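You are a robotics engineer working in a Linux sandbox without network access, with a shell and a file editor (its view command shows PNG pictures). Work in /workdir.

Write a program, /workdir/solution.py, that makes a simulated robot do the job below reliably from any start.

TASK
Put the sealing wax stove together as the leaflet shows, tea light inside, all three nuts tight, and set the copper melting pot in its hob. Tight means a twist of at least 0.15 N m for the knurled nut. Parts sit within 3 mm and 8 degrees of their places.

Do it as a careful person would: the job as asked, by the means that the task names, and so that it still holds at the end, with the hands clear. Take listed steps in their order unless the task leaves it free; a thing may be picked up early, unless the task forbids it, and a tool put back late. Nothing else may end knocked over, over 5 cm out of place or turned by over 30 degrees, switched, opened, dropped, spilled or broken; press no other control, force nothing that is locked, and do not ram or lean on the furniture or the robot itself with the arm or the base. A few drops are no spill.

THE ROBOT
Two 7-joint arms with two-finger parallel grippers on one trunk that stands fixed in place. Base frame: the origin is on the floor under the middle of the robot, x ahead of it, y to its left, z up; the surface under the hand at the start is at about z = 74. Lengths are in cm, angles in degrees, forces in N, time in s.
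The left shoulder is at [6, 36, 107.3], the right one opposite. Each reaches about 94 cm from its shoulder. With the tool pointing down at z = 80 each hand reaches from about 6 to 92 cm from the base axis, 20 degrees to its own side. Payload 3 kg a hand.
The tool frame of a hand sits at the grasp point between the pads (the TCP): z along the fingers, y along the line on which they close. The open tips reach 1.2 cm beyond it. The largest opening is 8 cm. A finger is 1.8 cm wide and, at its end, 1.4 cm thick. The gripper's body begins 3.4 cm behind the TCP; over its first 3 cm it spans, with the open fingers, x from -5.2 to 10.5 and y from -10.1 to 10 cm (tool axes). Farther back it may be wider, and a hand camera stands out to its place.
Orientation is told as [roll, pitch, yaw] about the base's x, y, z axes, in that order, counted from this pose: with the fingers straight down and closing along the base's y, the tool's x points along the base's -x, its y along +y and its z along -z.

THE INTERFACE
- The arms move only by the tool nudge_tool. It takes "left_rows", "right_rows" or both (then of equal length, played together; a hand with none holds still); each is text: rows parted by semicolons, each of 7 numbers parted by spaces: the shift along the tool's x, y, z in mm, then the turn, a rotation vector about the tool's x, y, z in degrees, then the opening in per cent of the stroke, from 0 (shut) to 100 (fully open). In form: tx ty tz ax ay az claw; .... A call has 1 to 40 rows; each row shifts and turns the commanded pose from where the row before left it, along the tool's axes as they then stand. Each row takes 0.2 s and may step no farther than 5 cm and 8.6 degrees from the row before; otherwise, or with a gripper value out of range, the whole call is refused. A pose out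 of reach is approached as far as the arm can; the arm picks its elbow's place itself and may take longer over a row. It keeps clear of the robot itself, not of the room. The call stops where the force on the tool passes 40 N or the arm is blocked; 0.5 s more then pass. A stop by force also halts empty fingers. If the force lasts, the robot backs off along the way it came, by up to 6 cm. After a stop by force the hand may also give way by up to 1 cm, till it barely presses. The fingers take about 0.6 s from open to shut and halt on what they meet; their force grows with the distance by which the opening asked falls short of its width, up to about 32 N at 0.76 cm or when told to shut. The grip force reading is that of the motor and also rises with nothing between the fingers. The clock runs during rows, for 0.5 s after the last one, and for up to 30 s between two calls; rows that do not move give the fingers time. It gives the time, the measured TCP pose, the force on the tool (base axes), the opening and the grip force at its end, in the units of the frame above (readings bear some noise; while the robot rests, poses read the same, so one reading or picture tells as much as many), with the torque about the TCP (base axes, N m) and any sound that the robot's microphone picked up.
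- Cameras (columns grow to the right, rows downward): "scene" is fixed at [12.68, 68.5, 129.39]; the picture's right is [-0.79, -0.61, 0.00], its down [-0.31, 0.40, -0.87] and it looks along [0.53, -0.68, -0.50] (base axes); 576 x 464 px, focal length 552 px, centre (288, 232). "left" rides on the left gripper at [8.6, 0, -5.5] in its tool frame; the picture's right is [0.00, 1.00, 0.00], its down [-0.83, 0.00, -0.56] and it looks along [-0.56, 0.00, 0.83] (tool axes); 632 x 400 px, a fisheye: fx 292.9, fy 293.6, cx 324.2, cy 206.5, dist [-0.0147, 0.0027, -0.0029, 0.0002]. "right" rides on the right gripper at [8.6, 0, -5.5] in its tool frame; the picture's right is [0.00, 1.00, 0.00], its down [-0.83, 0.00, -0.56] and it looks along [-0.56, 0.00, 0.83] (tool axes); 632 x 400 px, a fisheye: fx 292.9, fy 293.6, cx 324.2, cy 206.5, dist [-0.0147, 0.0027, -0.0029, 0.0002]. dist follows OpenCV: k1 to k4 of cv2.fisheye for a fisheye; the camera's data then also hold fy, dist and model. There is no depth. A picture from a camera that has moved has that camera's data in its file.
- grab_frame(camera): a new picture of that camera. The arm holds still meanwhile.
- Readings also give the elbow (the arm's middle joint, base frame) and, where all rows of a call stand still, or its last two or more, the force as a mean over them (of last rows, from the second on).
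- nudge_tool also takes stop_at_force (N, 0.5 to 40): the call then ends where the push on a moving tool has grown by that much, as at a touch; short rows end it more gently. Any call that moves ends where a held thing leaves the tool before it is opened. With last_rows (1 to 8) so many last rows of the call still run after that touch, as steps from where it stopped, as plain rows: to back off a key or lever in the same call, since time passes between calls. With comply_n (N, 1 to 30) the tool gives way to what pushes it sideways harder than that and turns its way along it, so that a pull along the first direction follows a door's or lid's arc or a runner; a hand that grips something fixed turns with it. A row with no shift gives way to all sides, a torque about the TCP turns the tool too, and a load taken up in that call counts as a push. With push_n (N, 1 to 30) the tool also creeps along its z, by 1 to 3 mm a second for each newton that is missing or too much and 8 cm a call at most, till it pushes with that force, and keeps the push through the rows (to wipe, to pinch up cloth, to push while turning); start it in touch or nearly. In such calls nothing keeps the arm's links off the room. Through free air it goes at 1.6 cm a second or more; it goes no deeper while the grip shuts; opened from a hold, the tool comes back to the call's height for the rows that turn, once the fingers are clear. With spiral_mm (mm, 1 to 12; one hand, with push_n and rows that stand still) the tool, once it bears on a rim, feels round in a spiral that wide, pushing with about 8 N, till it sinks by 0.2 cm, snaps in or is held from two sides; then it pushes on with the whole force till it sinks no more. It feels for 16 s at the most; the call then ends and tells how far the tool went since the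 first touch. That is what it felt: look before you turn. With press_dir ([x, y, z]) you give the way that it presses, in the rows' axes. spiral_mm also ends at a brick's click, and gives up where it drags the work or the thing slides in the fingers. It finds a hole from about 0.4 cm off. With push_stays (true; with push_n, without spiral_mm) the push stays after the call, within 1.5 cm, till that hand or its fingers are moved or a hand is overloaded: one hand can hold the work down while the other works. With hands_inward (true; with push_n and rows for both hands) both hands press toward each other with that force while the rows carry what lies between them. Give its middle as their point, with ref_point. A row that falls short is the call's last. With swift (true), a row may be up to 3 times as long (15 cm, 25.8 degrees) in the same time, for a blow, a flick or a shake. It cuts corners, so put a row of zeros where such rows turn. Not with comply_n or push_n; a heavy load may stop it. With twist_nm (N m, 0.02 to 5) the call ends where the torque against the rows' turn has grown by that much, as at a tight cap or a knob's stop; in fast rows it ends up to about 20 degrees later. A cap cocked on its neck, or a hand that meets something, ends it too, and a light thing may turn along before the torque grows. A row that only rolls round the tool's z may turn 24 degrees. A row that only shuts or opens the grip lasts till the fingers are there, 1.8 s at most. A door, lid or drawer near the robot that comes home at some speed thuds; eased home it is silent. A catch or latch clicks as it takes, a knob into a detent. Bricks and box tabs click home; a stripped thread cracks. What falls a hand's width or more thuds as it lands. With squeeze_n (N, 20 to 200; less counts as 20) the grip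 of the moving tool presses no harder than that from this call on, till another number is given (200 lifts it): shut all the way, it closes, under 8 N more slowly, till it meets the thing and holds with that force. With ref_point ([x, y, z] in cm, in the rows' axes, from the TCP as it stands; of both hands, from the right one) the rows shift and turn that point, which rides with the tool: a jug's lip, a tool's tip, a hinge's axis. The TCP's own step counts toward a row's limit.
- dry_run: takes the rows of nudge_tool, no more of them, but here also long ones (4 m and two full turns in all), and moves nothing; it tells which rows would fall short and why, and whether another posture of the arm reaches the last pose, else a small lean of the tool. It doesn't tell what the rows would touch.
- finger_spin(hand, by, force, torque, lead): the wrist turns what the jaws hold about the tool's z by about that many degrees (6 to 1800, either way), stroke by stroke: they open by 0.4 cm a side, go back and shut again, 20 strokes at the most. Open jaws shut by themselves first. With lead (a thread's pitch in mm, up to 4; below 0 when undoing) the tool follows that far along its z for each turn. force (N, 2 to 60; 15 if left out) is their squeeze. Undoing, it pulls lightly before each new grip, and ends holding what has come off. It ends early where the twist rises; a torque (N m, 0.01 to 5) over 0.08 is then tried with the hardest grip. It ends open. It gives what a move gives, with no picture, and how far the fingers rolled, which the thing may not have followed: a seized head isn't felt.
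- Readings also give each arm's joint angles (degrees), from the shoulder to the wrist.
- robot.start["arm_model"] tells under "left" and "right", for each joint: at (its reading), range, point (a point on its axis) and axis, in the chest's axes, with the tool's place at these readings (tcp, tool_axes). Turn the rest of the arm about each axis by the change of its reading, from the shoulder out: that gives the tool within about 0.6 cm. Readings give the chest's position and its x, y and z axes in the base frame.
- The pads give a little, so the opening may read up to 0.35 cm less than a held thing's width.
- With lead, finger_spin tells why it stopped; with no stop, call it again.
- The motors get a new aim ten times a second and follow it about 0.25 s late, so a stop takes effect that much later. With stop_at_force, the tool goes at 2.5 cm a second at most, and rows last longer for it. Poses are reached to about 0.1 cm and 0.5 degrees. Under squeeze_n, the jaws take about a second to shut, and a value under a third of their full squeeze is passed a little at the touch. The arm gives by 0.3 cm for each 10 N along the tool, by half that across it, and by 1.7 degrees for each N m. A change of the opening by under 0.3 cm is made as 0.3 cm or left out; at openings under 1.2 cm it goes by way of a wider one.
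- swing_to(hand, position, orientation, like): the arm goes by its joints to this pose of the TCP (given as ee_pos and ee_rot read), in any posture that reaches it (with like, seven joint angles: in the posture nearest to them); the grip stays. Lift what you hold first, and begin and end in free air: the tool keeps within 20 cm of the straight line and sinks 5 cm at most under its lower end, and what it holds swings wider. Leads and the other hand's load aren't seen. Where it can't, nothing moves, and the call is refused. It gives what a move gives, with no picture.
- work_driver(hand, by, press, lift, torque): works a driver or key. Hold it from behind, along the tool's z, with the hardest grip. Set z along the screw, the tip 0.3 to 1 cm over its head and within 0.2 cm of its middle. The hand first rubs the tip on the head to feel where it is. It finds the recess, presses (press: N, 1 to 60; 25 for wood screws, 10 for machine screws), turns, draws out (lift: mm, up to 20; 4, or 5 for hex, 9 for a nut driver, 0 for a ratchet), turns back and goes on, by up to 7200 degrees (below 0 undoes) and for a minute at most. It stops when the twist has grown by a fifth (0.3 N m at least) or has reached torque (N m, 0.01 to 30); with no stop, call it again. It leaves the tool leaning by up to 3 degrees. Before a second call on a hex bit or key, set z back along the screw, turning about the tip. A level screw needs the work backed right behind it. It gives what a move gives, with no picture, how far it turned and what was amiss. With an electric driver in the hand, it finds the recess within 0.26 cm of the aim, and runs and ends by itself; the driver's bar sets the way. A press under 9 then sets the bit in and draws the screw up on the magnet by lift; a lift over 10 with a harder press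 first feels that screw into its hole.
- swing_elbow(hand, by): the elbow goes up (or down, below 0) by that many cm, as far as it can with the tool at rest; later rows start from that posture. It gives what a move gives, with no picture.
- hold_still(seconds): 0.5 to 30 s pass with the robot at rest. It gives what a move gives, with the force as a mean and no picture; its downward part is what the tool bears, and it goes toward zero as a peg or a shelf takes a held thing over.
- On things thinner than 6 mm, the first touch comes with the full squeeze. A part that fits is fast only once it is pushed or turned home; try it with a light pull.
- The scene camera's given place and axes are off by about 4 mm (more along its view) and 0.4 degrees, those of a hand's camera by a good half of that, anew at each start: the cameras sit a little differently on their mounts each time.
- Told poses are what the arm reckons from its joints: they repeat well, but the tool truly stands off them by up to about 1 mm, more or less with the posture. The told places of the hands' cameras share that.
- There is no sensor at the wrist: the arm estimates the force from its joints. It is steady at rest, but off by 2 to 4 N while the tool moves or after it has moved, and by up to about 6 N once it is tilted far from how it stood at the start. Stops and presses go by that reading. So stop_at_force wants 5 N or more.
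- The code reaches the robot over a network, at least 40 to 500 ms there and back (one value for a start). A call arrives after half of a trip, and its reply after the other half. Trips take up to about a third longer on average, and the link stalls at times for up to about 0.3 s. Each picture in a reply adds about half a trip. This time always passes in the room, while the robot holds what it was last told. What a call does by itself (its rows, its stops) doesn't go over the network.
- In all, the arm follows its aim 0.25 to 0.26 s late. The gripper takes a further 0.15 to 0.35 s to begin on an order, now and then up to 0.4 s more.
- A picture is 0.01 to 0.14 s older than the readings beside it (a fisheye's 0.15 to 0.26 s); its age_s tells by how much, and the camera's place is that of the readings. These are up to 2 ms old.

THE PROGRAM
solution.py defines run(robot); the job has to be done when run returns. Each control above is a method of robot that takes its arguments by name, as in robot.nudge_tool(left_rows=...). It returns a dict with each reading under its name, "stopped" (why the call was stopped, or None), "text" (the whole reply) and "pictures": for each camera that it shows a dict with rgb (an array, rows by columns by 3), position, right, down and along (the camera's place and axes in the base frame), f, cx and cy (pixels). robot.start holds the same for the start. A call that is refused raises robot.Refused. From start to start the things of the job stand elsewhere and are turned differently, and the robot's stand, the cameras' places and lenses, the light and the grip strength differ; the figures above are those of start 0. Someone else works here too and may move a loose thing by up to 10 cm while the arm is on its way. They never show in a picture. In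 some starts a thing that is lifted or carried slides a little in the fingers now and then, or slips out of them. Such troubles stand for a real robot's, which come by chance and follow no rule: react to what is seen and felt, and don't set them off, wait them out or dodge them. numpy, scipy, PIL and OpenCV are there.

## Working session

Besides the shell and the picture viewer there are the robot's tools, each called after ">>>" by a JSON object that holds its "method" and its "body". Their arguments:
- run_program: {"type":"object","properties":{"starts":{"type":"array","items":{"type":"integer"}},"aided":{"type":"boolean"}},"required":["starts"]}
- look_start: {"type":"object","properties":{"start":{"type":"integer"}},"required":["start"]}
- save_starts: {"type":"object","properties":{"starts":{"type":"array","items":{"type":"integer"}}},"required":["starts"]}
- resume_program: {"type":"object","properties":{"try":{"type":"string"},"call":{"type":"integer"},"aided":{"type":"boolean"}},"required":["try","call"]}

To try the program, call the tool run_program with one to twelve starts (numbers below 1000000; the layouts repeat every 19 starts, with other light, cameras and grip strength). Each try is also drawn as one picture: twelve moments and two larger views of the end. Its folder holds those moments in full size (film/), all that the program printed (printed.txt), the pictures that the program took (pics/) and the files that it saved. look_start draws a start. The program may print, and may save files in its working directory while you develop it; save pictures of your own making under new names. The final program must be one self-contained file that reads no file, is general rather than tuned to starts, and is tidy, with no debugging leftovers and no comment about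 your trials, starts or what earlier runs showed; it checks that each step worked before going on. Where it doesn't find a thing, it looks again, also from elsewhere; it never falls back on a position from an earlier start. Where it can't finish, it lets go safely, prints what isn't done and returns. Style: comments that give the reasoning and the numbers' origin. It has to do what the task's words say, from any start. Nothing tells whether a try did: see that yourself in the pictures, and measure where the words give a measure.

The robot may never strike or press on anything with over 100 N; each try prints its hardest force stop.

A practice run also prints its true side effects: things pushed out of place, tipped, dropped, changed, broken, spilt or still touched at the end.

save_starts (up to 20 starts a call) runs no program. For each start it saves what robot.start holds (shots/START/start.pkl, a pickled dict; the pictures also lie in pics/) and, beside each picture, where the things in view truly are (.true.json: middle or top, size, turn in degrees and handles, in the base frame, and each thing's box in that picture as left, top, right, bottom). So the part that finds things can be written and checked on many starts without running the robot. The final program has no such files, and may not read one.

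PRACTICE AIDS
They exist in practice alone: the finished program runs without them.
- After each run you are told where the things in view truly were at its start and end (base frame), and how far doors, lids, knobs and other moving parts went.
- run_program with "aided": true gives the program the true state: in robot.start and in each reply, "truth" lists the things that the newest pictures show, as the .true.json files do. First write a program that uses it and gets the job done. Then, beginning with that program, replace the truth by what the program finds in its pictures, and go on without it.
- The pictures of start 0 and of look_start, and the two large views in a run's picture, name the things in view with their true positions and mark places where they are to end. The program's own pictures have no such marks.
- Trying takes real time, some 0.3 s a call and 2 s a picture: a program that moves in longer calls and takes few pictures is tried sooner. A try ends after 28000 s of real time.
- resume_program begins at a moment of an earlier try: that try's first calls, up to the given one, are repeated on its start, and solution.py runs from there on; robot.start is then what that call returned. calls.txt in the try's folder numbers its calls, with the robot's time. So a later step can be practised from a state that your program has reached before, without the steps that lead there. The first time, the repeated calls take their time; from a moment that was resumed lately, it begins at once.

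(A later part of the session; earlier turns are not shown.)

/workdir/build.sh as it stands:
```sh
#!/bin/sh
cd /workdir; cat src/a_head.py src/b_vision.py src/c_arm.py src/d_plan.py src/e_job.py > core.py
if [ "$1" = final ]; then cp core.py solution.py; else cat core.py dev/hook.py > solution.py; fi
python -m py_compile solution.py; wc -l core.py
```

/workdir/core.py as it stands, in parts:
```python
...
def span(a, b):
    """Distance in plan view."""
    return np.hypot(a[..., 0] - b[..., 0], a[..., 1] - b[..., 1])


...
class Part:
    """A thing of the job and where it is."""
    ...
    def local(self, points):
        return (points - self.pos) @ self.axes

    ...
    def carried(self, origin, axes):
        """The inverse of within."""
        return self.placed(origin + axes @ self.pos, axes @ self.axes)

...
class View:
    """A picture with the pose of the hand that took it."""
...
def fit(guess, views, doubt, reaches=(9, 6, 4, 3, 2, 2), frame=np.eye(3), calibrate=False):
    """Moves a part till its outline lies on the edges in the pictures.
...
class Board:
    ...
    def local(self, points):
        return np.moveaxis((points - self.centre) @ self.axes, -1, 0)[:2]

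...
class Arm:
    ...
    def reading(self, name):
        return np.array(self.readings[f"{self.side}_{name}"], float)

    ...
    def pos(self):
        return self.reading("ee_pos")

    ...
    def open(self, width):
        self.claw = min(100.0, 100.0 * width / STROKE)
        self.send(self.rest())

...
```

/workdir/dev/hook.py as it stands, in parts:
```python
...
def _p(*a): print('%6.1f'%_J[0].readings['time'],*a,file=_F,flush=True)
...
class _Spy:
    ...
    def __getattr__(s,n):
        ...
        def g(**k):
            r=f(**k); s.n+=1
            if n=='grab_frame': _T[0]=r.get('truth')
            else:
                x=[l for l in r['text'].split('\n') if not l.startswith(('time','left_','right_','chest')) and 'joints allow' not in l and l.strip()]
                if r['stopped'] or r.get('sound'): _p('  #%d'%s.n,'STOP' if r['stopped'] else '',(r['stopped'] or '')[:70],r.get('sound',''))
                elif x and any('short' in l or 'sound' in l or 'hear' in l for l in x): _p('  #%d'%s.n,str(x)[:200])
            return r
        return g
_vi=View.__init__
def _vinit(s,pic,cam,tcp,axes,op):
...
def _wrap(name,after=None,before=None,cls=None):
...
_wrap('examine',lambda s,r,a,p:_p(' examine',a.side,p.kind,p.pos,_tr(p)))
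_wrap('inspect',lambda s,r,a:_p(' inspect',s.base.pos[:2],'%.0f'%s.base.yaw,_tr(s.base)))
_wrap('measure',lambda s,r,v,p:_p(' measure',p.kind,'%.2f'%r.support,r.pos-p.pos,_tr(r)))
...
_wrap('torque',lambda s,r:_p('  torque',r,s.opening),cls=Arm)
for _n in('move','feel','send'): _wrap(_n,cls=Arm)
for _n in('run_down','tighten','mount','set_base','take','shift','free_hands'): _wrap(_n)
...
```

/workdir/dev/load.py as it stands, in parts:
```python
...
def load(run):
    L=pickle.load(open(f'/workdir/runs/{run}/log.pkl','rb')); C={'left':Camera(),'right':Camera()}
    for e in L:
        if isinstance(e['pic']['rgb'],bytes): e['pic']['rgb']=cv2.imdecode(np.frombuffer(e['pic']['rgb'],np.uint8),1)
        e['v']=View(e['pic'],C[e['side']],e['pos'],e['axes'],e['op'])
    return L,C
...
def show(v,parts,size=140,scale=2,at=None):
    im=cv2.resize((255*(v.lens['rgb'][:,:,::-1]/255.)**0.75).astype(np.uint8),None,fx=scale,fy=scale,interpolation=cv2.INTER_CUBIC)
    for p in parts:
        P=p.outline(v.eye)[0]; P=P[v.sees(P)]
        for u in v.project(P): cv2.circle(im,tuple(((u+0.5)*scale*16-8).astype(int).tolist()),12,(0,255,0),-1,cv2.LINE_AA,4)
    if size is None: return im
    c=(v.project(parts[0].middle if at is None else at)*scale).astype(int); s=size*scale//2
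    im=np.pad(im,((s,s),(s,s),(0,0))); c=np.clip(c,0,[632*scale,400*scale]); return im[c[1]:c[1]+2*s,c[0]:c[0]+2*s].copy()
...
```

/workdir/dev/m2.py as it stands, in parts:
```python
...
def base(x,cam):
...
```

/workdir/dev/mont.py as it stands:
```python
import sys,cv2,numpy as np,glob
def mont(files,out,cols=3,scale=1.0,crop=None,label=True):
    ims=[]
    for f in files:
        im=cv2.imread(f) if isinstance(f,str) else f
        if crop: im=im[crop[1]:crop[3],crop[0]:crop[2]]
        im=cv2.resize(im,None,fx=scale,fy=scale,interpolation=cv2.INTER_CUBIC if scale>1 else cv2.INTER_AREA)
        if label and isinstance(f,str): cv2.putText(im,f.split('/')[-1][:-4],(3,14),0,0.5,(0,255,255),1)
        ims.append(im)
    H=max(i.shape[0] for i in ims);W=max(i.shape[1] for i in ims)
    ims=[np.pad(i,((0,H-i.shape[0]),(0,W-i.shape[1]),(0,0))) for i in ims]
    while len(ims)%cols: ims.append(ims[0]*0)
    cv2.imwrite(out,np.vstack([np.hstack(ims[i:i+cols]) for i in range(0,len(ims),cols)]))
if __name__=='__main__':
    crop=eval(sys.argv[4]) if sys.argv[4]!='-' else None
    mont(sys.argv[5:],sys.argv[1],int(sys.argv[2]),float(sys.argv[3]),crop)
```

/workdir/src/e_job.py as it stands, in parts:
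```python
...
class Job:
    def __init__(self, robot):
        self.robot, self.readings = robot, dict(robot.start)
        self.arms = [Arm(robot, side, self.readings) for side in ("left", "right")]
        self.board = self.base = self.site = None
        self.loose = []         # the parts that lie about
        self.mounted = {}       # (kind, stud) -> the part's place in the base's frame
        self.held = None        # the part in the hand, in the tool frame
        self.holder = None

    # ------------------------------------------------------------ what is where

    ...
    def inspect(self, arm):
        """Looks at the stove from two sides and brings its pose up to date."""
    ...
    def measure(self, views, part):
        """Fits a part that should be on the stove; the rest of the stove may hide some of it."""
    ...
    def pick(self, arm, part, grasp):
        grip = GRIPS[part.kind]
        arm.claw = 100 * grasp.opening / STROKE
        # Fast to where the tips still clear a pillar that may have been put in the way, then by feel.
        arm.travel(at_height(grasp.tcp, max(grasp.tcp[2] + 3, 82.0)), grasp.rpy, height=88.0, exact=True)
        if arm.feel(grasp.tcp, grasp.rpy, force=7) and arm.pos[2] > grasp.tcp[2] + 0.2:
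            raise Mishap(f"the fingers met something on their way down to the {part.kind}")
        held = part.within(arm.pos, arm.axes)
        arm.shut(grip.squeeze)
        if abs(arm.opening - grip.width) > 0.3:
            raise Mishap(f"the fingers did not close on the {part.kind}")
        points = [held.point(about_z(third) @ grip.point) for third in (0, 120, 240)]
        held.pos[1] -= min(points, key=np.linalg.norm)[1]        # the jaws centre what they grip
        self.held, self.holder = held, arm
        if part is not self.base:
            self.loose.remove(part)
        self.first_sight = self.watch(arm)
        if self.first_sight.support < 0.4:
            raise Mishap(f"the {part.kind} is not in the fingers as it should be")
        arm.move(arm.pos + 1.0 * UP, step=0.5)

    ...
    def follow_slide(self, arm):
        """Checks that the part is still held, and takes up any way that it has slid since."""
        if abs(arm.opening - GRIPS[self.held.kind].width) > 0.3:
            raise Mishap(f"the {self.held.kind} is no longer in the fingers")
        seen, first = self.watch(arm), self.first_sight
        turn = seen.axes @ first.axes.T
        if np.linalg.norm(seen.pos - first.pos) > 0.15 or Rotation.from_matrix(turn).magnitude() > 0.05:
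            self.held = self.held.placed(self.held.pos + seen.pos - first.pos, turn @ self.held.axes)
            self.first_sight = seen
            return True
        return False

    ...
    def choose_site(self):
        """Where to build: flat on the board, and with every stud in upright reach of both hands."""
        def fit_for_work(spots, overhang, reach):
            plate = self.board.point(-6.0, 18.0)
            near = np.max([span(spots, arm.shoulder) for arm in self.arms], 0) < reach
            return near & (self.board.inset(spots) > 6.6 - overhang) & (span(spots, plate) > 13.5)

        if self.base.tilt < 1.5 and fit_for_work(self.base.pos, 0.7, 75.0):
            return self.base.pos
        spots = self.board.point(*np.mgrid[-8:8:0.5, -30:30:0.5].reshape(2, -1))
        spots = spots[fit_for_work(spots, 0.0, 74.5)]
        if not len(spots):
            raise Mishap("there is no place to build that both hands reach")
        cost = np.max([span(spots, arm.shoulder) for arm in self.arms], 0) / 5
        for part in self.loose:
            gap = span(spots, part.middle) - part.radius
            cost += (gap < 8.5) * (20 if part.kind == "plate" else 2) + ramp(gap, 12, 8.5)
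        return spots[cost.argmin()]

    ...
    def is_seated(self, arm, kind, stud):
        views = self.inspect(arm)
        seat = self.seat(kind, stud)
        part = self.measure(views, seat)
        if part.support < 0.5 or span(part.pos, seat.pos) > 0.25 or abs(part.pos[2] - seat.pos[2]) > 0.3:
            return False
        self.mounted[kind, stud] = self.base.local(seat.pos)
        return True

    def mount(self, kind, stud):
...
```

>>> {"method": "run_program", "body": {"starts": [1,2,3,5,7,9], "aided": true}}

```text
start 1: the program ran to its end; ended at 379 s after 248 calls; force stops 0; side effects: none; picture: runs/013_start1/film.png
truly, at the start (base frame, cm): stove base middle [82.7, 0.0, 79.0], turned 61.0 degrees; tea light middle [66.5, -19.4, 75.7], turned -94.0 degrees; brass pillar middle [79.8, 28.4, 77.2], turned 77.0 degrees; brass pillar middle [84.0, 25.5, 77.2], turned -50.0 degrees; brass pillar middle [79.8, 13.7, 77.2], turned -103.0 degrees; hob plate middle [69.5, 22.8, 76.5], turned -94.0 degrees; copper melting pot middle [78.9, -19.0, 76.2], turned -101.0 degrees; knurled nut middle [67.0, -2.6, 75.6], turned 128.0 degrees; knurled nut middle [59.8, -28.0, 75.6], turned 150.0 degrees; knurled nut middle [67.4, -11.9, 75.6], turned -154.0 degrees; stove work board middle [74.3, 4.5, 75.1], turned -94.0 degrees
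truly, at the end (base frame, cm): stove base middle [66.7, 7.3, 79.0], turned 63.0 degrees; tea light middle [66.6, 7.4, 77.4], turned -17.0 degrees; brass pillar middle [62.7, 9.5, 79.4], turned 46.0 degrees; brass pillar middle [66.9, 2.7, 79.4], turned -65.0 degrees; brass pillar middle [70.5, 9.7, 79.4], turned -102.0 degrees; hob plate middle [66.7, 7.3, 81.9], turned -58.0 degrees; copper melting pot middle [78.9, -19.0, 76.2], turned -101.0 degrees; knurled nut middle [67.0, -2.6, 75.6], turned 128.0 degrees; knurled nut middle [59.8, -28.0, 75.6], turned 150.0 degrees; knurled nut middle [67.4, -11.9, 75.6], turned -154.0 degrees
hob plate: the stove is no longer where it was seen
hob plate: the stove's base is not to be seen
hob plate: the stove's base is not to be seen
hob plate: the stove's base is not to be seen
hob plate: the stove's base is not to be seen
Not done: hob plate, nut 1, nut 2, nut 3, tightening nut 1, tightening nut 2, tightening nut 3, melting pot

start 2: the program ran to its end; ended at 322 s after 211 calls; force stops 0; side effects: none; picture: runs/013_start2/film.png
truly, at the start (base frame, cm): stove base middle [65.5, 5.6, 79.0], turned 50.0 degrees; tea light middle [71.7, -30.3, 75.7], turned 9.0 degrees; brass pillar middle [57.6, 30.2, 76.3], turned -99.0 degrees; brass pillar middle [81.6, 5.7, 77.2], turned -96.0 degrees; brass pillar middle [68.1, 40.2, 77.2], turned 103.0 degrees; hob plate middle [68.0, 22.0, 76.5], turned -90.0 degrees; copper melting pot middle [78.0, -16.7, 76.2], turned 76.0 degrees; knurled nut middle [82.6, -10.3, 75.6], turned -81.0 degrees; knurled nut middle [81.0, -22.7, 75.6], turned -136.0 degrees; knurled nut middle [67.4, -17.3, 75.6], turned -147.0 degrees
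truly, at the end (base frame, cm): stove base middle [65.5, 5.6, 79.0], turned 49.0 degrees; tea light middle [65.5, 5.5, 77.4], turned 87.0 degrees; brass pillar middle [62.1, 8.6, 79.4], turned -142.0 degrees; brass pillar middle [69.9, 7.0, 79.4], turned -98.0 degrees; brass pillar middle [64.5, 1.1, 79.4], turned 81.0 degrees; hob plate middle [65.5, 5.6, 81.9], turned -71.0 degrees; copper melting pot middle [78.0, -16.7, 76.2], turned 76.0 degrees; knurled nut middle [82.6, -10.3, 75.6], turned -81.0 degrees; knurled nut middle [81.0, -22.7, 75.6], turned -136.0 degrees; knurled nut middle [67.4, -17.3, 75.6], turned -147.0 degrees
hob plate: the stove is no longer where it was seen
hob plate: the stove's base is not to be seen
hob plate: the stove's base is not to be seen
hob plate: the stove's base is not to be seen
hob plate: the stove's base is not to be seen
Not done: hob plate, nut 1, nut 2, nut 3, tightening nut 1, tightening nut 2, tightening nut 3, melting pot

start 3: the program ran to its end; ended at 338 s after 209 calls; force stops 0; side effects: none; picture: runs/013_start3/film.png
truly, at the start (base frame, cm): stove base middle [64.9, -9.7, 79.0], turned 78.0 degrees; tea light middle [63.2, -44.0, 75.7], turned -90.0 degrees; brass pillar middle [72.1, 11.3, 77.2], turned -115.0 degrees; brass pillar middle [59.3, 15.2, 77.2], turned -16.0 degrees; brass pillar middle [53.6, 13.1, 76.3], turned 172.0 degrees; hob plate middle [63.3, 5.4, 76.5], turned -90.0 degrees; copper melting pot middle [73.2, -47.0, 76.2], turned 96.0 degrees; knurled nut middle [64.9, -24.4, 75.6], turned -136.0 degrees; knurled nut middle [63.5, -30.8, 75.6], turned 17.0 degrees; knurled nut middle [76.8, -29.6, 75.6], turned -164.0 degrees; stove work board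 middle [69.4, -12.6, 75.1], turned -90.0 degrees
truly, at the end (base frame, cm): stove base middle [64.9, -9.7, 79.0], turned 79.0 degrees; tea light middle [64.9, -9.8, 77.4], turned -88.0 degrees; brass pillar middle [67.8, -6.3, 79.4], turned -141.0 degrees; brass pillar middle [66.4, -14.1, 79.4], turned -46.0 degrees; brass pillar middle [60.3, -8.9, 79.4], turned 158.0 degrees; hob plate middle [64.9, -9.8, 81.9], turned -41.0 degrees; copper melting pot middle [73.2, -47.0, 76.2], turned 96.0 degrees; knurled nut middle [64.9, -24.4, 75.6], turned -136.0 degrees; knurled nut middle [63.5, -30.8, 75.6], turned 17.0 degrees; knurled nut middle [76.8, -29.6, 75.6], turned -164.0 degrees; stove work board middle [69.4, -12.6, 75.1], turned -90.0 degrees; blue tape gun middle [71.3, 65.7, 76.9], turned 5.0 degrees
hob plate: the stove is no longer where it was seen
hob plate: the stove's base is not to be seen
hob plate: the stove's base is not to be seen
hob plate: the stove's base is not to be seen
hob plate: the stove's base is not to be seen
Not done: hob plate, nut 1, nut 2, nut 3, tightening nut 1, tightening nut 2, tightening nut 3, melting pot

start 5: the program ran to its end; ended at 406 s after 246 calls; force stops 0; side effects: none; picture: runs/013_start5/film.png
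truly, at the start (base frame, cm): stove base middle [78.1, 0.6, 79.0], turned -109.0 degrees; tea light middle [70.5, -20.9, 75.7], turned 127.0 degrees; brass pillar middle [75.4, 30.4, 77.2], turned 98.0 degrees; brass pillar middle [51.6, 32.7, 76.3], turned 39.0 degrees; brass pillar middle [61.5, -1.8, 77.2], turned 103.0 degrees; hob plate middle [63.0, 17.0, 76.5], turned -90.0 degrees; copper melting pot middle [72.9, -32.2, 76.2], turned -71.0 degrees; knurled nut middle [64.3, -11.3, 75.6], turned 110.0 degrees; knurled nut middle [60.7, -19.9, 75.6], turned 152.0 degrees; knurled nut middle [72.8, -26.3, 75.6], turned 177.0 degrees; stove work board middle [69.0, -1.0, 75.1], turned -90.0 degrees
truly, at the end (base frame, cm): stove base middle [70.8, 0.5, 79.0], turned -109.0 degrees; tea light middle [70.7, 0.4, 77.4], turned -177.0 degrees; brass pillar middle [67.3, -2.6, 79.4], turned 69.0 degrees; brass pillar middle [75.1, -1.1, 79.4], turned 9.0 degrees; brass pillar middle [69.9, 5.0, 79.4], turned 100.0 degrees; hob plate middle [70.8, 0.5, 81.9], turned -109.0 degrees; copper melting pot middle [72.9, -32.2, 76.2], turned -71.0 degrees; knurled nut middle [64.3, -11.3, 75.6], turned 110.0 degrees; knurled nut middle [60.7, -19.9, 75.6], turned 152.0 degrees; knurled nut middle [72.8, -26.3, 75.6], turned 177.0 degrees
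hob plate: the stove is no longer where it was seen
hob plate: the stove's base is not to be seen
hob plate: the stove's base is not to be seen
hob plate: the stove's base is not to be seen
hob plate: the stove's base is not to be seen
Not done: hob plate, nut 1, nut 2, nut 3, tightening nut 1, tightening nut 2, tightening nut 3, melting pot

start 7: the program ran to its end; ended at 374 s after 206 calls; force stops 0; side effects: none; picture: runs/013_start7/film.png
truly, at the start (base frame, cm): stove base middle [67.2, 4.0, 79.0], turned -90.0 degrees; tea light middle [59.8, -12.7, 75.7], turned 153.0 degrees; brass pillar middle [84.1, 11.9, 77.2], turned 110.0 degrees; brass pillar middle [58.6, 29.4, 76.3], turned 156.0 degrees; brass pillar middle [78.5, 32.5, 77.2], turned -105.0 degrees; hob plate middle [68.0, 22.0, 76.5], turned -90.0 degrees; copper melting pot middle [80.3, -25.2, 76.2], turned 61.0 degrees; knurled nut middle [71.0, -5.8, 75.6], turned 65.0 degrees; knurled nut middle [70.9, -27.9, 75.6], turned -168.0 degrees; knurled nut middle [82.5, -18.9, 75.6], turned 117.0 degrees; stove work board middle [74.0, 4.0, 75.1], turned -90.0 degrees
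truly, at the end (base frame, cm): stove base middle [67.2, 4.0, 79.0], turned -90.0 degrees; tea light middle [67.2, 4.0, 77.4], turned -178.0 degrees; brass pillar middle [71.7, 3.9, 79.4], turned 84.0 degrees; brass pillar middle [64.9, 8.0, 79.4], turned 126.0 degrees; brass pillar middle [64.8, 0.1, 79.4], turned -137.0 degrees; hob plate middle [67.1, 4.0, 81.9], turned -91.0 degrees; copper melting pot middle [80.3, -25.2, 76.2], turned 61.0 degrees; knurled nut middle [71.0, -5.8, 75.6], turned 65.0 degrees; knurled nut middle [70.9, -27.9, 75.6], turned -168.0 degrees; knurled nut middle [82.5, -18.9, 75.6], turned 117.0 degrees
hob plate: the stove is no longer where it was seen
hob plate: the stove's base is not to be seen
hob plate: the stove's base is not to be seen
hob plate: the stove's base is not to be seen
hob plate: the stove's base is not to be seen
Not done: hob plate, nut 1, nut 2, nut 3, tightening nut 1, tightening nut 2, tightening nut 3, melting pot

start 9: the program ran to its end; ended at 423 s after 234 calls; force stops 0; side effects: none; picture: runs/013_start9/film.png
truly, at the start (base frame, cm): stove base middle [79.3, 2.7, 79.0], turned 99.0 degrees; tea light middle [60.2, -19.5, 75.7], turned 159.0 degrees; brass pillar middle [56.3, 15.4, 76.3], turned 22.0 degrees; brass pillar middle [64.5, 7.9, 77.2], turned -157.0 degrees; brass pillar middle [83.5, 18.0, 77.2], turned 92.0 degrees; hob plate middle [69.6, 25.4, 76.5], turned -92.0 degrees; copper melting pot middle [73.1, -28.7, 76.2], turned -121.0 degrees; knurled nut middle [76.9, 15.3, 75.6], turned 26.0 degrees; knurled nut middle [64.3, -25.1, 75.6], turned 108.0 degrees; knurled nut middle [67.3, -14.1, 75.6], turned -126.0 degrees; stove work board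 middle [75.0, 7.2, 75.1], turned -92.0 degrees
truly, at the end (base frame, cm): stove base middle [67.2, -1.2, 79.0], turned 98.0 degrees; tea light middle [67.2, -1.2, 77.4], turned 152.0 degrees; brass pillar middle [62.6, -1.9, 79.4], turned 6.0 degrees; brass pillar middle [68.9, 3.1, 79.4], turned -97.0 degrees; brass pillar middle [70.0, -4.8, 79.4], turned 80.0 degrees; hob plate middle [67.2, -1.2, 81.9], turned -141.0 degrees; copper melting pot middle [73.1, -28.7, 76.2], turned -121.0 degrees; knurled nut middle [76.9, 15.3, 75.6], turned 26.0 degrees; knurled nut middle [64.3, -25.1, 75.6], turned 108.0 degrees; knurled nut middle [67.3, -14.1, 75.6], turned -126.0 degrees
hob plate: the stove is no longer where it was seen
hob plate: the stove's base is not to be seen
hob plate: the stove's base is not to be seen
hob plate: the stove's base is not to be seen
hob plate: the stove's base is not to be seen
Not done: hob plate, nut 1, nut 2, nut 3, tightening nut 1, tightening nut 2, tightening nut 3, melting pot
```

```bash
cd /workdir && cat runs/013_start9/trace.txt | cut -c1-220; grep -h -E 'SLIDE|STOP|!!' runs/013_*/trace.txt | cut -c1-170 | grep -v 'MISHAP in survey' | head -50
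```

```text
   0.0 == base call 0
  35.6 calib [array([-0.06,  0.13,  0.09,  0.08,  0.27,  0.15]), array([-0.05,  0.05,  0.18, -0.02,  0.17, -0.05])] err [0.05 0.01 0.05] tilt 0/0 dyaw -0.4
  35.6 survey pla(70,25|0.83) tea(60,-19|0.96) pot(73,-29|0.93) nut(67,-14|0.90) nut(64,-25|0.85) pil(64,8|0.87) nut(77,15|0.80) pil(56,15|0.85) pil(83,18|0.72)
  35.6  site [67.24 -1.14 74.9 ] base [79.36  2.73 74.9 ]
  52.8  examine left base [79.32  2.65 74.9 ] err [ 0.   -0.04  0.05] tilt 0/0 dyaw -0.5
  52.8  pick base [74.74  2.   82.39] [  0.     0.   -61.83]
  59.9  watch pic 12 0.88 op 0.55 seen err [ 0.   -0.06  0.11] tilt 0/0 dyaw -0.1 | model err [ 0.01 -0.01  0.05] tilt 0/0 dyaw -0.5
  65.1  watch pic 13 0.90 op 0.55 seen err [ 0.02 -0.04  0.05] tilt 0/0 dyaw -0.2 | model err [ 0.03 -0.01 -0.02] tilt 0/0 dyaw -0.4
  66.8   #37 STOP stopped in row 8 (left hand): the force on the tool changed by as much 
  72.4  stood at [62.68 -1.85 84.8 ]
 117.7 calib [array([-0.05,  0.1 ,  0.12, -0.12,  0.31,  0.06]), array([-0.09,  0.05,  0.13,  0.1 ,  0.31, -0.09])] err [0.02 0.01 0.05] tilt 0/0 dyaw -0.1
 117.7 == tea light call 64
 127.5  examine right tea light [ 60.3 -19.5  74.9] err [ 0.1 -0.   0. ] tilt 0/0
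 127.5  pick tea light [ 60.21 -19.53  77.  ] [ 0 -6 15]
 138.5  watch pic 28 0.57 op 3.67 seen err [-0.08 -0.04  0.17] tilt 3/0 | model err [ 0.07 -0.01  0.01] tilt 0/0
 147.6  inspect [67.32 -1.1 ] 69 err [ 0.02 -0.    0.05] tilt 0/0 dyaw -0.1
 151.4  watch pic 31 0.42 op 3.67 seen err [-0.18 -0.04  0.18] tilt 3/0 | model err [ 0.02 -0.01  0.01] tilt 0/0
 155.4   #85 STOP stopped in row 28 (right hand): the force on the tool changed by as mu 
 162.1  lowered True [67.24 -1.11 78.77] [ 0.1 -5.8  8.9] high 0.06
 171.2  inspect [67.31 -1.09] 69 err [0.01 0.01 0.05] tilt 0/0 dyaw -0.1
 171.2  measure tea light 0.79 [-0.03  0.02  0.2 ] err [-0.05  0.01  0.2 ] tilt 2/0
 171.2 == pillar 1 call 91
 182.3  examine left pillar [64.48  7.88 74.9 ] err [-0.02 -0.02  0.  ] tilt 0/0
 182.3  pick pillar [64.48  7.88 79.5 ] [  0   0 270]
 191.8  watch pic 36 0.93 op 1.24 seen err [0.04 0.01 0.1 ] tilt 1/1 | model err [ 0.04 -0.    0.02] tilt 0/1
 200.2  inspect [67.26 -1.11] 69 err [-0.04 -0.01  0.05] tilt 0/0 dyaw -0.1
 203.2  watch pic 39 0.93 op 1.24 seen err [ 0.   -0.08  0.15] tilt 1/1 | model err [-0.01 -0.07  0.1 ] tilt 0/1
 206.0   #112 STOP stopped in row 24 (left hand): the force on the tool changed by as muc 
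 211.9  lowered True [68.99  3.11 81.7 ] [ -0.3  -0.1 -30. ] high 0.03
 221.4  inspect [67.27 -1.1 ] 69 err [-0.03  0.    0.05] tilt 0/0 dyaw -0.0
 221.4  measure pillar 0.88 [-0.01  0.01  0.07] err [ 0.   -0.    0.07] tilt 0/0
 221.4 == pillar 2 call 118
 228.7  examine left pillar [56.31 15.43 74.  ] err [0.01 0.03 0.  ] tilt 0/0
 228.7  pick pillar [56.31 15.43 78.6 ] [  0   0 345]
 238.4  watch pic 44 0.89 op 1.31 seen err [ 0.07 -0.06  0.04] tilt 1/1 | model err [0.02 0.01 0.  ] tilt 0/1
 247.2  inspect [67.27 -1.1 ] 69 err [-0.03 -0.    0.05] tilt 0/0 dyaw -0.1
 250.4  watch pic 47 0.88 op 1.31 seen err [ 0.01 -0.04  0.04] tilt 1/1 | model err [ 0.04 -0.   -0.05] tilt 0/1
 254.4   #139 STOP stopped in row 24 (left hand): the force on the tool changed by as muc 
 260.2  lowered True [62.63 -1.81 81.66] [ -0.1  -0.2 -29.6] high 0.01
 269.4  inspect [67.29 -1.09] 69 err [-0.01  0.01  0.05] tilt 0/0 dyaw -0.0
 269.4  measure pillar 0.80 [-0.08 -0.05  0.02] err [0.07 0.03 0.02] tilt 0/0
 269.4 == pillar 3 call 145
 276.7  examine left pillar [83.57 17.94 74.9 ] err [0.07 0.04 0.  ] tilt 0/0
 276.7  pick pillar [83.49 17.97 79.49] [  0  -8 345]
 286.5  watch pic 52 0.90 op 1.25 seen err [ 0.05 -0.03  0.05] tilt 1/0 | model err [ 0.06 -0.01  0.04] tilt 0/0
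 295.4  inspect [67.27 -1.09] 69 err [-0.03  0.01  0.05] tilt 0/0 dyaw 0.0
 298.5  watch pic 55 0.95 op 1.25 seen err [-0.01 -0.06  0.08] tilt 1/0 | model err [ 0.05 -0.06  0.05] tilt 0/0
 308.1  lowered True [70.03 -4.77 81.64] [ -0.4  -7.9 -30. ] high 0.03
 317.8  inspect [67.23 -1.15] 68 err [0.03 0.05 0.05] tilt 0/0 dyaw 0.4
 317.8  measure pillar 0.85 [-0.04 -0.02 -0.05] err [ 0.06  0.01 -0.05] tilt 0/0
 317.8 == hob plate call 172
 325.6  examine left plate [69.59 25.44 76.33] err [-0.01  0.04  0.03] tilt 0/0 dyaw 0.2
 325.6  pick plate [71.52 28.55 77.23] [  0.     0.   -31.84]
 335.7  watch pic 60 0.64 op 4.36 seen err [0.04 0.01 0.05] tilt 0/0 dyaw 0.4 | model err [-0.01  0.04  0.05] tilt 0/0 dyaw 0.2
 345.1  inspect [67.22 -1.15] 68 err [0.02 0.05 0.05] tilt 0/0 dyaw 0.3
 349.9  watch pic 63 0.80 op 4.36 seen err [ 0.02 -0.01  0.01] tilt 0/0 dyaw -0.2 | model err [ 0.01  0.05 -0.  ] tilt 0/0 dyaw -0.5
 353.8   #192 STOP stopped in row 9 (left hand): the force on the tool changed by as much 
 356.4  lowered True [70.83 -0.71 82.63] [ -0.4  -0.8 -81.9] high 0.08
 365.4 !! MISHAP in inspect the stove is no longer where it was seen pic 65 call 198 [(array([68.7 , -0.91, 92.04]), array([0.2, 0. , 8.9]), 5.46), (array([ 56.12, -37.96, 102.08]), array([0.2, 0.3, 0.2]), 4.77)]
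 380.6 !! MISHAP in survey the stove's base is not to be seen pic 69 call 208 [(array([ 57.99,   7.97, 101.87]), array([ 0.2, -0.1,  0.1]), 7.96), (array([ 58.04, -38.08, 102.04]), array([ 0.1, -0.1,  0. ]), 7.97)]
 392.9 !! MISHAP in survey the stove's base is not to be seen pic 73 call 216 [(array([ 57.84,   7.95, 102.02]), array([-0.2,  0.3, -0.2]), 7.96), (array([ 58.02, -38.07, 102.08]), array([-0.1,  0. , -0.1]), 7.97)]
 405.3 !! MISHAP in survey the stove's base is not to be seen pic 77 call 224 [(array([ 58.09,   7.99, 101.93]), array([-0.1, -0.1,  0.3]), 7.96), (array([ 58.03, -38.05, 101.99]), array([-0.1,  0. , -0.1]), 7.97)]
 417.8 !! MISHAP in survey the stove's base is not to be seen pic 81 call 232 [(array([ 57.91,   7.98, 101.99]), array([-0.1, -0.2, -0.1]), 7.96), (array([ 57.99, -38.07, 101.97]), array([0.1, 0.1, 0.1]), 7.97)]
  61.5   #38 STOP stopped in row 6 (left hand): the force on the tool changed by as much 
 136.5   #85 STOP stopped in row 28 (right hand): the force on the tool changed by as mu 
 182.8   #113 STOP stopped in row 5 (left hand): the force on the tool changed by as much 
 187.3   #117 STOP stopped in row 5 (left hand): the force on the tool changed by as much 
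 230.2   #145 STOP stopped in row 8 (left hand): the force on the tool changed by as much 
 271.0   #172 STOP stopped in row 24 (left hand): the force on the tool changed by as muc 
 314.2   #199 STOP stopped in row 4 (left hand): the force on the tool changed by as much 
 317.5   #202 STOP stopped in row 5 (left hand): the force on the tool changed by as much 
 332.3 !! MISHAP in inspect the stove is no longer where it was seen pic 65 call 212 [(array([68.26,  7.62, 92.02]), array([-0.1, -0.1, 14.7]), 5.43), (array([ 56.01, -37
  83.4   #53 STOP stopped in row 28 (right hand): the force on the tool changed by as mu 
 128.6   #81 STOP stopped in row 24 (left hand): the force on the tool changed by as muc 
 169.0   #107 STOP stopped in row 24 (left hand): the force on the tool changed by as muc 
 212.3   #134 STOP stopped in row 9 (left hand): the force on the tool changed by as much 
 253.8   #160 STOP stopped in row 8 (left hand): the force on the tool changed by as much 
 256.0   #161 STOP stopped in row 4 (left hand): the force on the tool changed by as much 
 260.5   #165 STOP stopped in row 4 (left hand): the force on the tool changed by as much 
 275.3 !! MISHAP in inspect the stove is no longer where it was seen pic 55 call 175 [(array([66.06,  4.13, 91.99]), array([  0.4,   0.1, -66.7]), 5.47), (array([ 56.1 , 
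  86.8  SLIDE err [ 0.09 -0.05  0.11] tilt 5/0
  90.0   #55 STOP stopped in row 28 (right hand): the force on the tool changed by as mu 
 100.9   #59 STOP stopped in row 28 (right hand): the force on the tool changed by as mu 
 147.4   #87 STOP stopped in row 25 (left hand): the force on the tool changed by as muc 
 190.3   #113 STOP stopped in row 9 (left hand): the force on the tool changed by as much 
 235.3   #141 STOP stopped in row 24 (left hand): the force on the tool changed by as muc 
 277.9   #167 STOP stopped in row 9 (left hand): the force on the tool changed by as much 
 288.8 !! MISHAP in inspect the stove is no longer where it was seen pic 55 call 173 [(array([66.35, -9.69, 92.09]), array([0., 0., 2.]), 5.47), (array([ 56.07, -37.98, 1
  68.2   #40 STOP stopped in row 8 (left hand): the force on the tool changed by as much 
 145.0   #88 STOP stopped in row 28 (right hand): the force on the tool changed by as mu 
 154.8   #91 STOP stopped in row 27 (right hand): the force on the tool changed by as mu 
 165.5   #95 STOP stopped in row 28 (right hand): the force on the tool changed by as mu 
 209.4   #122 STOP stopped in row 24 (right hand): the force on the tool changed by as mu 
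 256.2   #150 STOP stopped in row 25 (left hand): the force on the tool changed by as muc 
 356.4 !! MISHAP in inspect the stove is no longer where it was seen pic 66 call 210 [(array([72.22,  0.74, 92.03]), array([-0.2,  0.1, 11. ]), 5.46), (array([ 55.91, -37
 153.2   #83 STOP stopped in row 25 (left hand): the force on the tool changed by as muc 
 250.3   #135 STOP stopped in row 5 (left hand): the force on the tool changed by as much 
 255.7   #139 STOP stopped in row 25 (left hand): the force on the tool changed by as muc 
 301.5  SLIDE err [ 0.05 -0.05  0.01] tilt 1/1 dyaw 0.2
 303.2   #164 STOP stopped in row 9 (left hand): the force on the tool changed by as much 
 315.9 !! MISHAP in inspect the stove is no longer where it was seen pic 55 call 170 [(array([68.69,  4.36, 92.03]), array([ 0.4,  0. , 12.7]), 5.45), (array([ 56.03, -37
  66.8   #37 STOP stopped in row 8 (left hand): the force on the tool changed by as much 
 155.4   #85 STOP stopped in row 28 (right hand): the force on the tool changed by as mu 
 206.0   #112 STOP stopped in row 24 (left hand): the force on the tool changed by as muc 
 254.4   #139 STOP stopped in row 24 (left hand): the force on the tool changed by as muc 
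 353.8   #192 STOP stopped in row 9 (left hand): the force on the tool changed by as much 
 365.4 !! MISHAP in inspect the stove is no longer where it was seen pic 65 call 198 [(array([68.7 , -0.91, 92.04]), array([0.2, 0. , 8.9]), 5.46), (array([ 56.12, -37.96
```

```bash
cd /workdir && for n in 1 3 5; do echo "--- $n"; sed -n '/== tea light/,/== pillar 2/p' runs/013_start$n/trace.txt | cut -c1-150; done; sed -n '/== hob/,/MISHAP/p' runs/013_start2/trace.txt | cut -c1-150
cat > dev/t7.py <<'E'
exec(open('dev/load.py').read())
ims=[]
for n in (1,2,3,5,7,9):
    L,C=load(f'013_start{n}')
    for e in L:
        if e['tag']=='watch' and e['held'][0]=='tea light':
            v=e['v']; v.camera.error=e['err']; p=Part(*e['held']).carried(e['pos'],e['axes'])
            ims.append(show(v,[p],size=220,scale=1))
mont(ims[:12],'pics/teahand.png',6,1)
E
python dev/t7.py
```

```text
--- 1
 105.6 == tea light call 65
 114.5  examine right tea light [ 66.45 -19.43  74.9 ] err [-0.05 -0.03  0.  ] tilt 0/0
 114.5  pick tea light [ 66.36 -19.45  77.  ] [ 0 -6 15]
 123.1  watch pic 28 0.52 op 3.67 seen err [-0.25 -0.05  0.22] tilt 3/0 | model err [-0.08 -0.01  0.  ] tilt 0/0
 131.2  inspect [66.68  7.36] 32 err [-0.02 -0.04  0.05] tilt 0/0 dyaw -0.3
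 133.5  watch pic 31 0.61 op 3.67 seen err [-0.03 -0.2   0.21] tilt 2/0 | model err [-0.03 -0.01  0.02] tilt 0/0
 136.5   #85 STOP stopped in row 28 (right hand): the force on the tool changed by as mu 
 142.8  lowered True [66.68  7.36 78.66] [ 0.  -6.  91.6] high 0.00
 151.1  inspect [66.68  7.32] 32 err [-0.02 -0.08  0.05] tilt 0/0 dyaw -0.3
 151.1  measure tea light 0.75 [-0.07  0.1   0.26] err [-0.12  0.01  0.26] tilt 2/0
 151.1 == pillar 1 call 91
 161.4  examine left pillar [80.06 13.87 74.9 ] err [0.26 0.17 0.  ] tilt 0/0
 161.4  pick pillar [80.06 13.87 79.5 ] [  0   0 345]
 170.0  watch pic 36 0.94 op 1.33 seen err [0.24 0.19 0.18] tilt 0/0 | model err [ 0.25  0.14 -0.01] tilt 0/0
 177.1  inspect [66.86  7.29] 32 err [ 0.16 -0.11  0.05] tilt 0/0 dyaw 0.1
 179.8  watch pic 39 0.95 op 1.33 seen err [0.16 0.08 0.14] tilt 1/0 | model err [ 0.19  0.03 -0.06] tilt 0/0
 182.8   #113 STOP stopped in row 5 (left hand): the force on the tool changed by as much 
 187.3   #117 STOP stopped in row 5 (left hand): the force on the tool changed by as much 
 196.3  lowered True [70.66  9.8  81.69] [ -0.4   0.2 -15. ] high -0.03
 204.8  inspect [66.79  7.29] 33 err [ 0.19 -0.11  0.05] tilt 0/0 dyaw 0.7
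 204.8  measure pillar 0.89 [-0.02 -0.05  0.03] err [ 0.15 -0.08  0.03] tilt 0/0
 204.8 == pillar 2 call 126
--- 3
  49.9 == tea light call 34
  64.8  examine right tea light [ 63.18 -44.07  74.9 ] err [-0.02 -0.07  0.  ] tilt 0/0
  64.8  pick tea light [ 63.1  -44.04  77.  ] [  0  -6 345]
  74.3  watch pic 18 0.64 op 3.65 seen err [-0.05 -0.02  0.14] tilt 2/0 | model err [ 0.01 -0.06  0.03] tilt 0/0
  83.0  inspect [64.9  -9.71] 48 err [ 0.   -0.01  0.05] tilt 0/0 dyaw -0.3
  86.8  watch pic 21 0.58 op 3.65 seen err [ 0.02 -0.01  0.22] tilt 3/0 | model err [ 0.03 -0.05 -0.01] tilt 0/0
  86.8  SLIDE err [ 0.09 -0.05  0.11] tilt 5/0
  90.0   #55 STOP stopped in row 28 (right hand): the force on the tool changed by as mu 
 100.9   #59 STOP stopped in row 28 (right hand): the force on the tool changed by as mu 
 107.2  lowered True [65.02 -9.81 78.72] [ -0.3  -1.  -12.6] high 0.16
 115.7  inspect [64.9  -9.73] 48 err [-0.    0.07  0.05] tilt 0/0 dyaw -0.2
 115.7  measure tea light 0.83 [ 0.04 -0.02  0.24] err [-0.09  0.03  0.24] tilt 2/0
 115.7 == pillar 1 call 65
 125.3  examine left pillar [72.06 11.34 74.9 ] err [-0.04  0.04  0.  ] tilt 0/0
 125.3  pick pillar [72.06 11.34 79.5 ] [  0   0 345]
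 133.8  watch pic 26 0.91 op 1.31 seen err [-0.03 -0.04  0.06] tilt 1/1 | model err [-0.03 -0.01  0.02] tilt 0/1
 141.6  inspect [64.87 -9.79] 48 err [-0.03  0.01  0.05] tilt 0/0 dyaw 0.4
 144.2  watch pic 29 0.91 op 1.25 seen err [-0.05  0.03  0.08] tilt 1/1 | model err [ 0.03 -0.    0.13] tilt 0/1
 147.4   #87 STOP stopped in row 25 (left hand): the force on the tool changed by as muc 
 153.0  lowered True [67.92 -6.36 81.83] [  0.3   0.  -30.1] high 0.16
 161.4  inspect [64.91 -9.78] 49 err [ 0.01 -0.08  0.05] tilt 0/0 dyaw 0.7
 161.4  measure pillar 0.91 [-0.06 -0.03  0.08] err [-0.02 -0.06  0.08] tilt 0/0
 161.4 == pillar 2 call 93
--- 5
 112.8 == tea light call 67
 121.5  examine right tea light [ 70.49 -20.88  74.9 ] err [-0.01  0.02  0.  ] tilt 0/0
 121.5  pick tea light [ 70.4  -20.85  77.  ] [  0  -6 345]
 130.9  watch pic 29 0.76 op 3.66 seen err [-0.08  0.04  0.11] tilt 2/0 | model err [-0.03  0.02 -0.02] tilt 0/0
 139.1  inspect [70.79  0.49] 101 err [-0.01 -0.01  0.05] tilt 0/0 dyaw -0.2
 141.8  watch pic 32 0.62 op 3.66 seen err [-0.11 -0.02  0.18] tilt 2/0 | model err [-0.04  0.04  0.03] tilt 0/0
 145.0   #88 STOP stopped in row 28 (right hand): the force on the tool changed by as mu 
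 154.8   #91 STOP stopped in row 27 (right hand): the force on the tool changed by as mu 
 165.5   #95 STOP stopped in row 28 (right hand): the force on the tool changed by as mu 
 172.2  lowered True [70.7   0.5  78.62] [ 0.2 -6.1 40.9] high -0.01
 180.9  inspect [70.74  0.45] 100 err [-0.06 -0.05  0.05] tilt 0/0 dyaw -0.5
 180.9  measure tea light 0.89 [-0.13  0.02  0.26] err [-0.1   0.05  0.26] tilt 2/0
 180.9 == pillar 1 call 101
 186.9  examine right pillar [61.48 -1.77 74.9 ] err [-0.02  0.03  0.  ] tilt 0/0
 186.9  pick pillar [61.48 -1.77 79.5 ] [ 0  0 30]
 195.6  watch pic 37 0.91 op 1.24 seen err [-0.05 -0.03  0.07] tilt 0/0 | model err [-0.09 -0.05 -0.01] tilt 0/0
 203.4  inspect [70.74  0.43] 101 err [-0.06 -0.07  0.05] tilt 0/0 dyaw -0.4
 206.0  watch pic 40 0.94 op 1.24 seen err [-0.12 -0.07  0.12] tilt 0/0 | model err [-0.1  -0.06 -0.02] tilt 0/0
 209.4   #122 STOP stopped in row 24 (right hand): the force on the tool changed by as mu 
 215.1  lowered True [69.81  4.98 81.71] [ 0.2  0.5 30.1] high -0.02
 223.7  inspect [70.72  0.47] 101 err [-0.08 -0.03  0.05] tilt 0/0 dyaw -0.2
 223.7  measure pillar 0.89 [-0.03  0.02  0.03] err [-0.06  0.02  0.03] tilt 0/0
 223.7 == pillar 2 call 128
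 227.9 == hob plate call 141
 233.6  examine left plate [68.01 21.96 76.35] err [ 0.01 -0.04  0.05] tilt 0/0 dyaw -0.2
 233.6  pick plate [69.84 25.13 77.25] [  0.     0.   -30.17]
 242.4  watch pic 50 0.60 op 4.35 seen err [ 0.08 -0.03  0.07] tilt 0/0 dyaw -0.1 | model err [-0.05  0.03  0.08] tilt 0/0 dyaw -0.1
 250.1  inspect [65.47  5.53] 19 err [-0.03 -0.07  0.05] tilt 0/0 dyaw -0.2
 252.7  watch pic 53 0.82 op 4.35 seen err [ 0.09 -0.1   0.03] tilt 0/0 dyaw -0.4 | model err [-0.06 -0.08  0.04] tilt 0/0 dyaw -0.3
 253.8   #160 STOP stopped in row 8 (left hand): the force on the tool changed by as much 
 256.0   #161 STOP stopped in row 4 (left hand): the force on the tool changed by as much 
 260.5   #165 STOP stopped in row 4 (left hand): the force on the tool changed by as much 
 267.2  lowered True [66.24  9.1  82.65] [ -0.3  -0.8 -11.4] high 0.07
 275.3 !! MISHAP in inspect the stove is no longer where it was seen pic 55 call 175 [(array([66.06,  4.13, 91.99]), array([  0.4,   0.1, -66.7]), 5.4
```

View /workdir/pics/teahand.png

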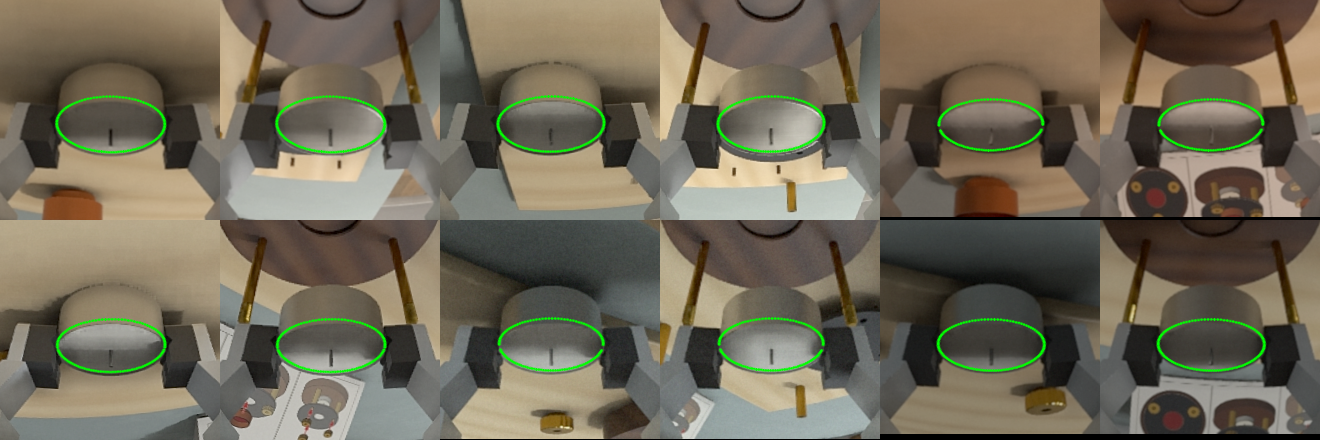

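```bash
cd /workdir && python - <<'E'
import re
p='src/e_job.py'; s=open(p).read()
s=s.replace('''        views = self.inspect(arm)
        seat = self.seat(kind, stud)
        part = self.measure(views, seat)
        if part.support < 0.5 or span(part.pos, seat.pos) > 0.25 or abs(part.pos[2] - seat.pos[2]) > 0.3:
            return False
        self.mounted[kind, stud] = self.base.local(seat.pos)
        return True
''','''        place = self.mounted[kind, stud] = self.base.local(self.seat(kind, stud).pos)
        views = self.inspect(arm)
        del self.mounted[kind, stud]
        seat = self.seat(kind, stud)
        part = self.measure(views, seat)
        if part.support < 0.5 or span(part.pos, seat.pos) > 0.25 or abs(part.pos[2] - seat.pos[2]) > 0.35:
            return False
        self.mounted[kind, stud] = place
        return True
''')
s=s.replace("        self.holder = None\n\n    # ---","        self.holder = self.first_sight = None\n\n    # ---")
s=s.replace("        if np.linalg.norm(seen.pos - first.pos) > 0.15 or Rotation.from_matrix(turn).magnitude() > 0.05:",
"        blur = 3 if seen.kind == 'tea light' else 1\n        if np.linalg.norm(seen.pos - first.pos) > 0.15 * blur or Rotation.from_matrix(turn).magnitude() > 0.05 * blur:")
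s=s.replace("if self.first_sight.support < 0.4:","if self.first_sight.support < 0.25:")
s=s.replace("fit_for_work(self.base.pos, 0.7, 75.0)","fit_for_work(self.base.pos, 0.7, 74.0)").replace("fit_for_work(spots, 0.0, 74.5)","fit_for_work(spots, 0.0, 74.5)")
open(p,'w').write(s)
p='dev/hook.py'; s=open(p).read()
s=s.replace("if r['stopped'] or r.get('sound'): _p('  #%d'%s.n,'STOP' if r['stopped'] else '',(r['stopped'] or '')[:70],r.get('sound',''))",
"if r['stopped'] or r.get('sound'): _p('  #%d'%s.n,'STOP' if r['stopped'] else '',(r['stopped'] or '').replace('stopped in ','').replace('the force on the tool changed by as much','force')[:45],r.get('sound',''))")
s=s.replace("for _n in('move','feel','send'):","_wrap('feel',lambda s,r,p,*a,**k:_J[0].held and _p('  feel',r,'left %.2f'%(s.pos[2]-p[2]),s.reading('force'),s.reading('torque')),cls=Arm)\nfor _n in('move','feel','send'):")
s=s.replace("_p(' inspect',s.base.pos[:2]","_p(' inspect',a.side,'%.2f'%_SUP[0],s.base.pos[:2]")
s=s.replace("_vi=View.__init__","_SUP=[0];_fit=fit\ndef fit(*a,**k):\n    r=_fit(*a,**k); _SUP[0]=r.support; return r\n_vi=View.__init__")
open(p,'w').write(s)
E
./build.sh; grep calib runs/013_start1/trace.txt
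```

```text
1304 core.py
  30.9 calib [array([ 0.02,  0.13, -0.05,  0.21,  0.27, -0.1 ]), array([-0.41,  0.25, -0.01,  0.13,  0.04,  0.06])] err [-0.02  0.03  0.05] tilt 0/0 dyaw 0.2
 105.6 calib [array([-0.  ,  0.21,  0.02,  0.2 ,  0.22, -0.3 ]), array([-0.44,  0.21, -0.08, -0.04,  0.23,  0.09])] err [ 0.01 -0.04  0.05] tilt 0/0 dyaw -0.2
```

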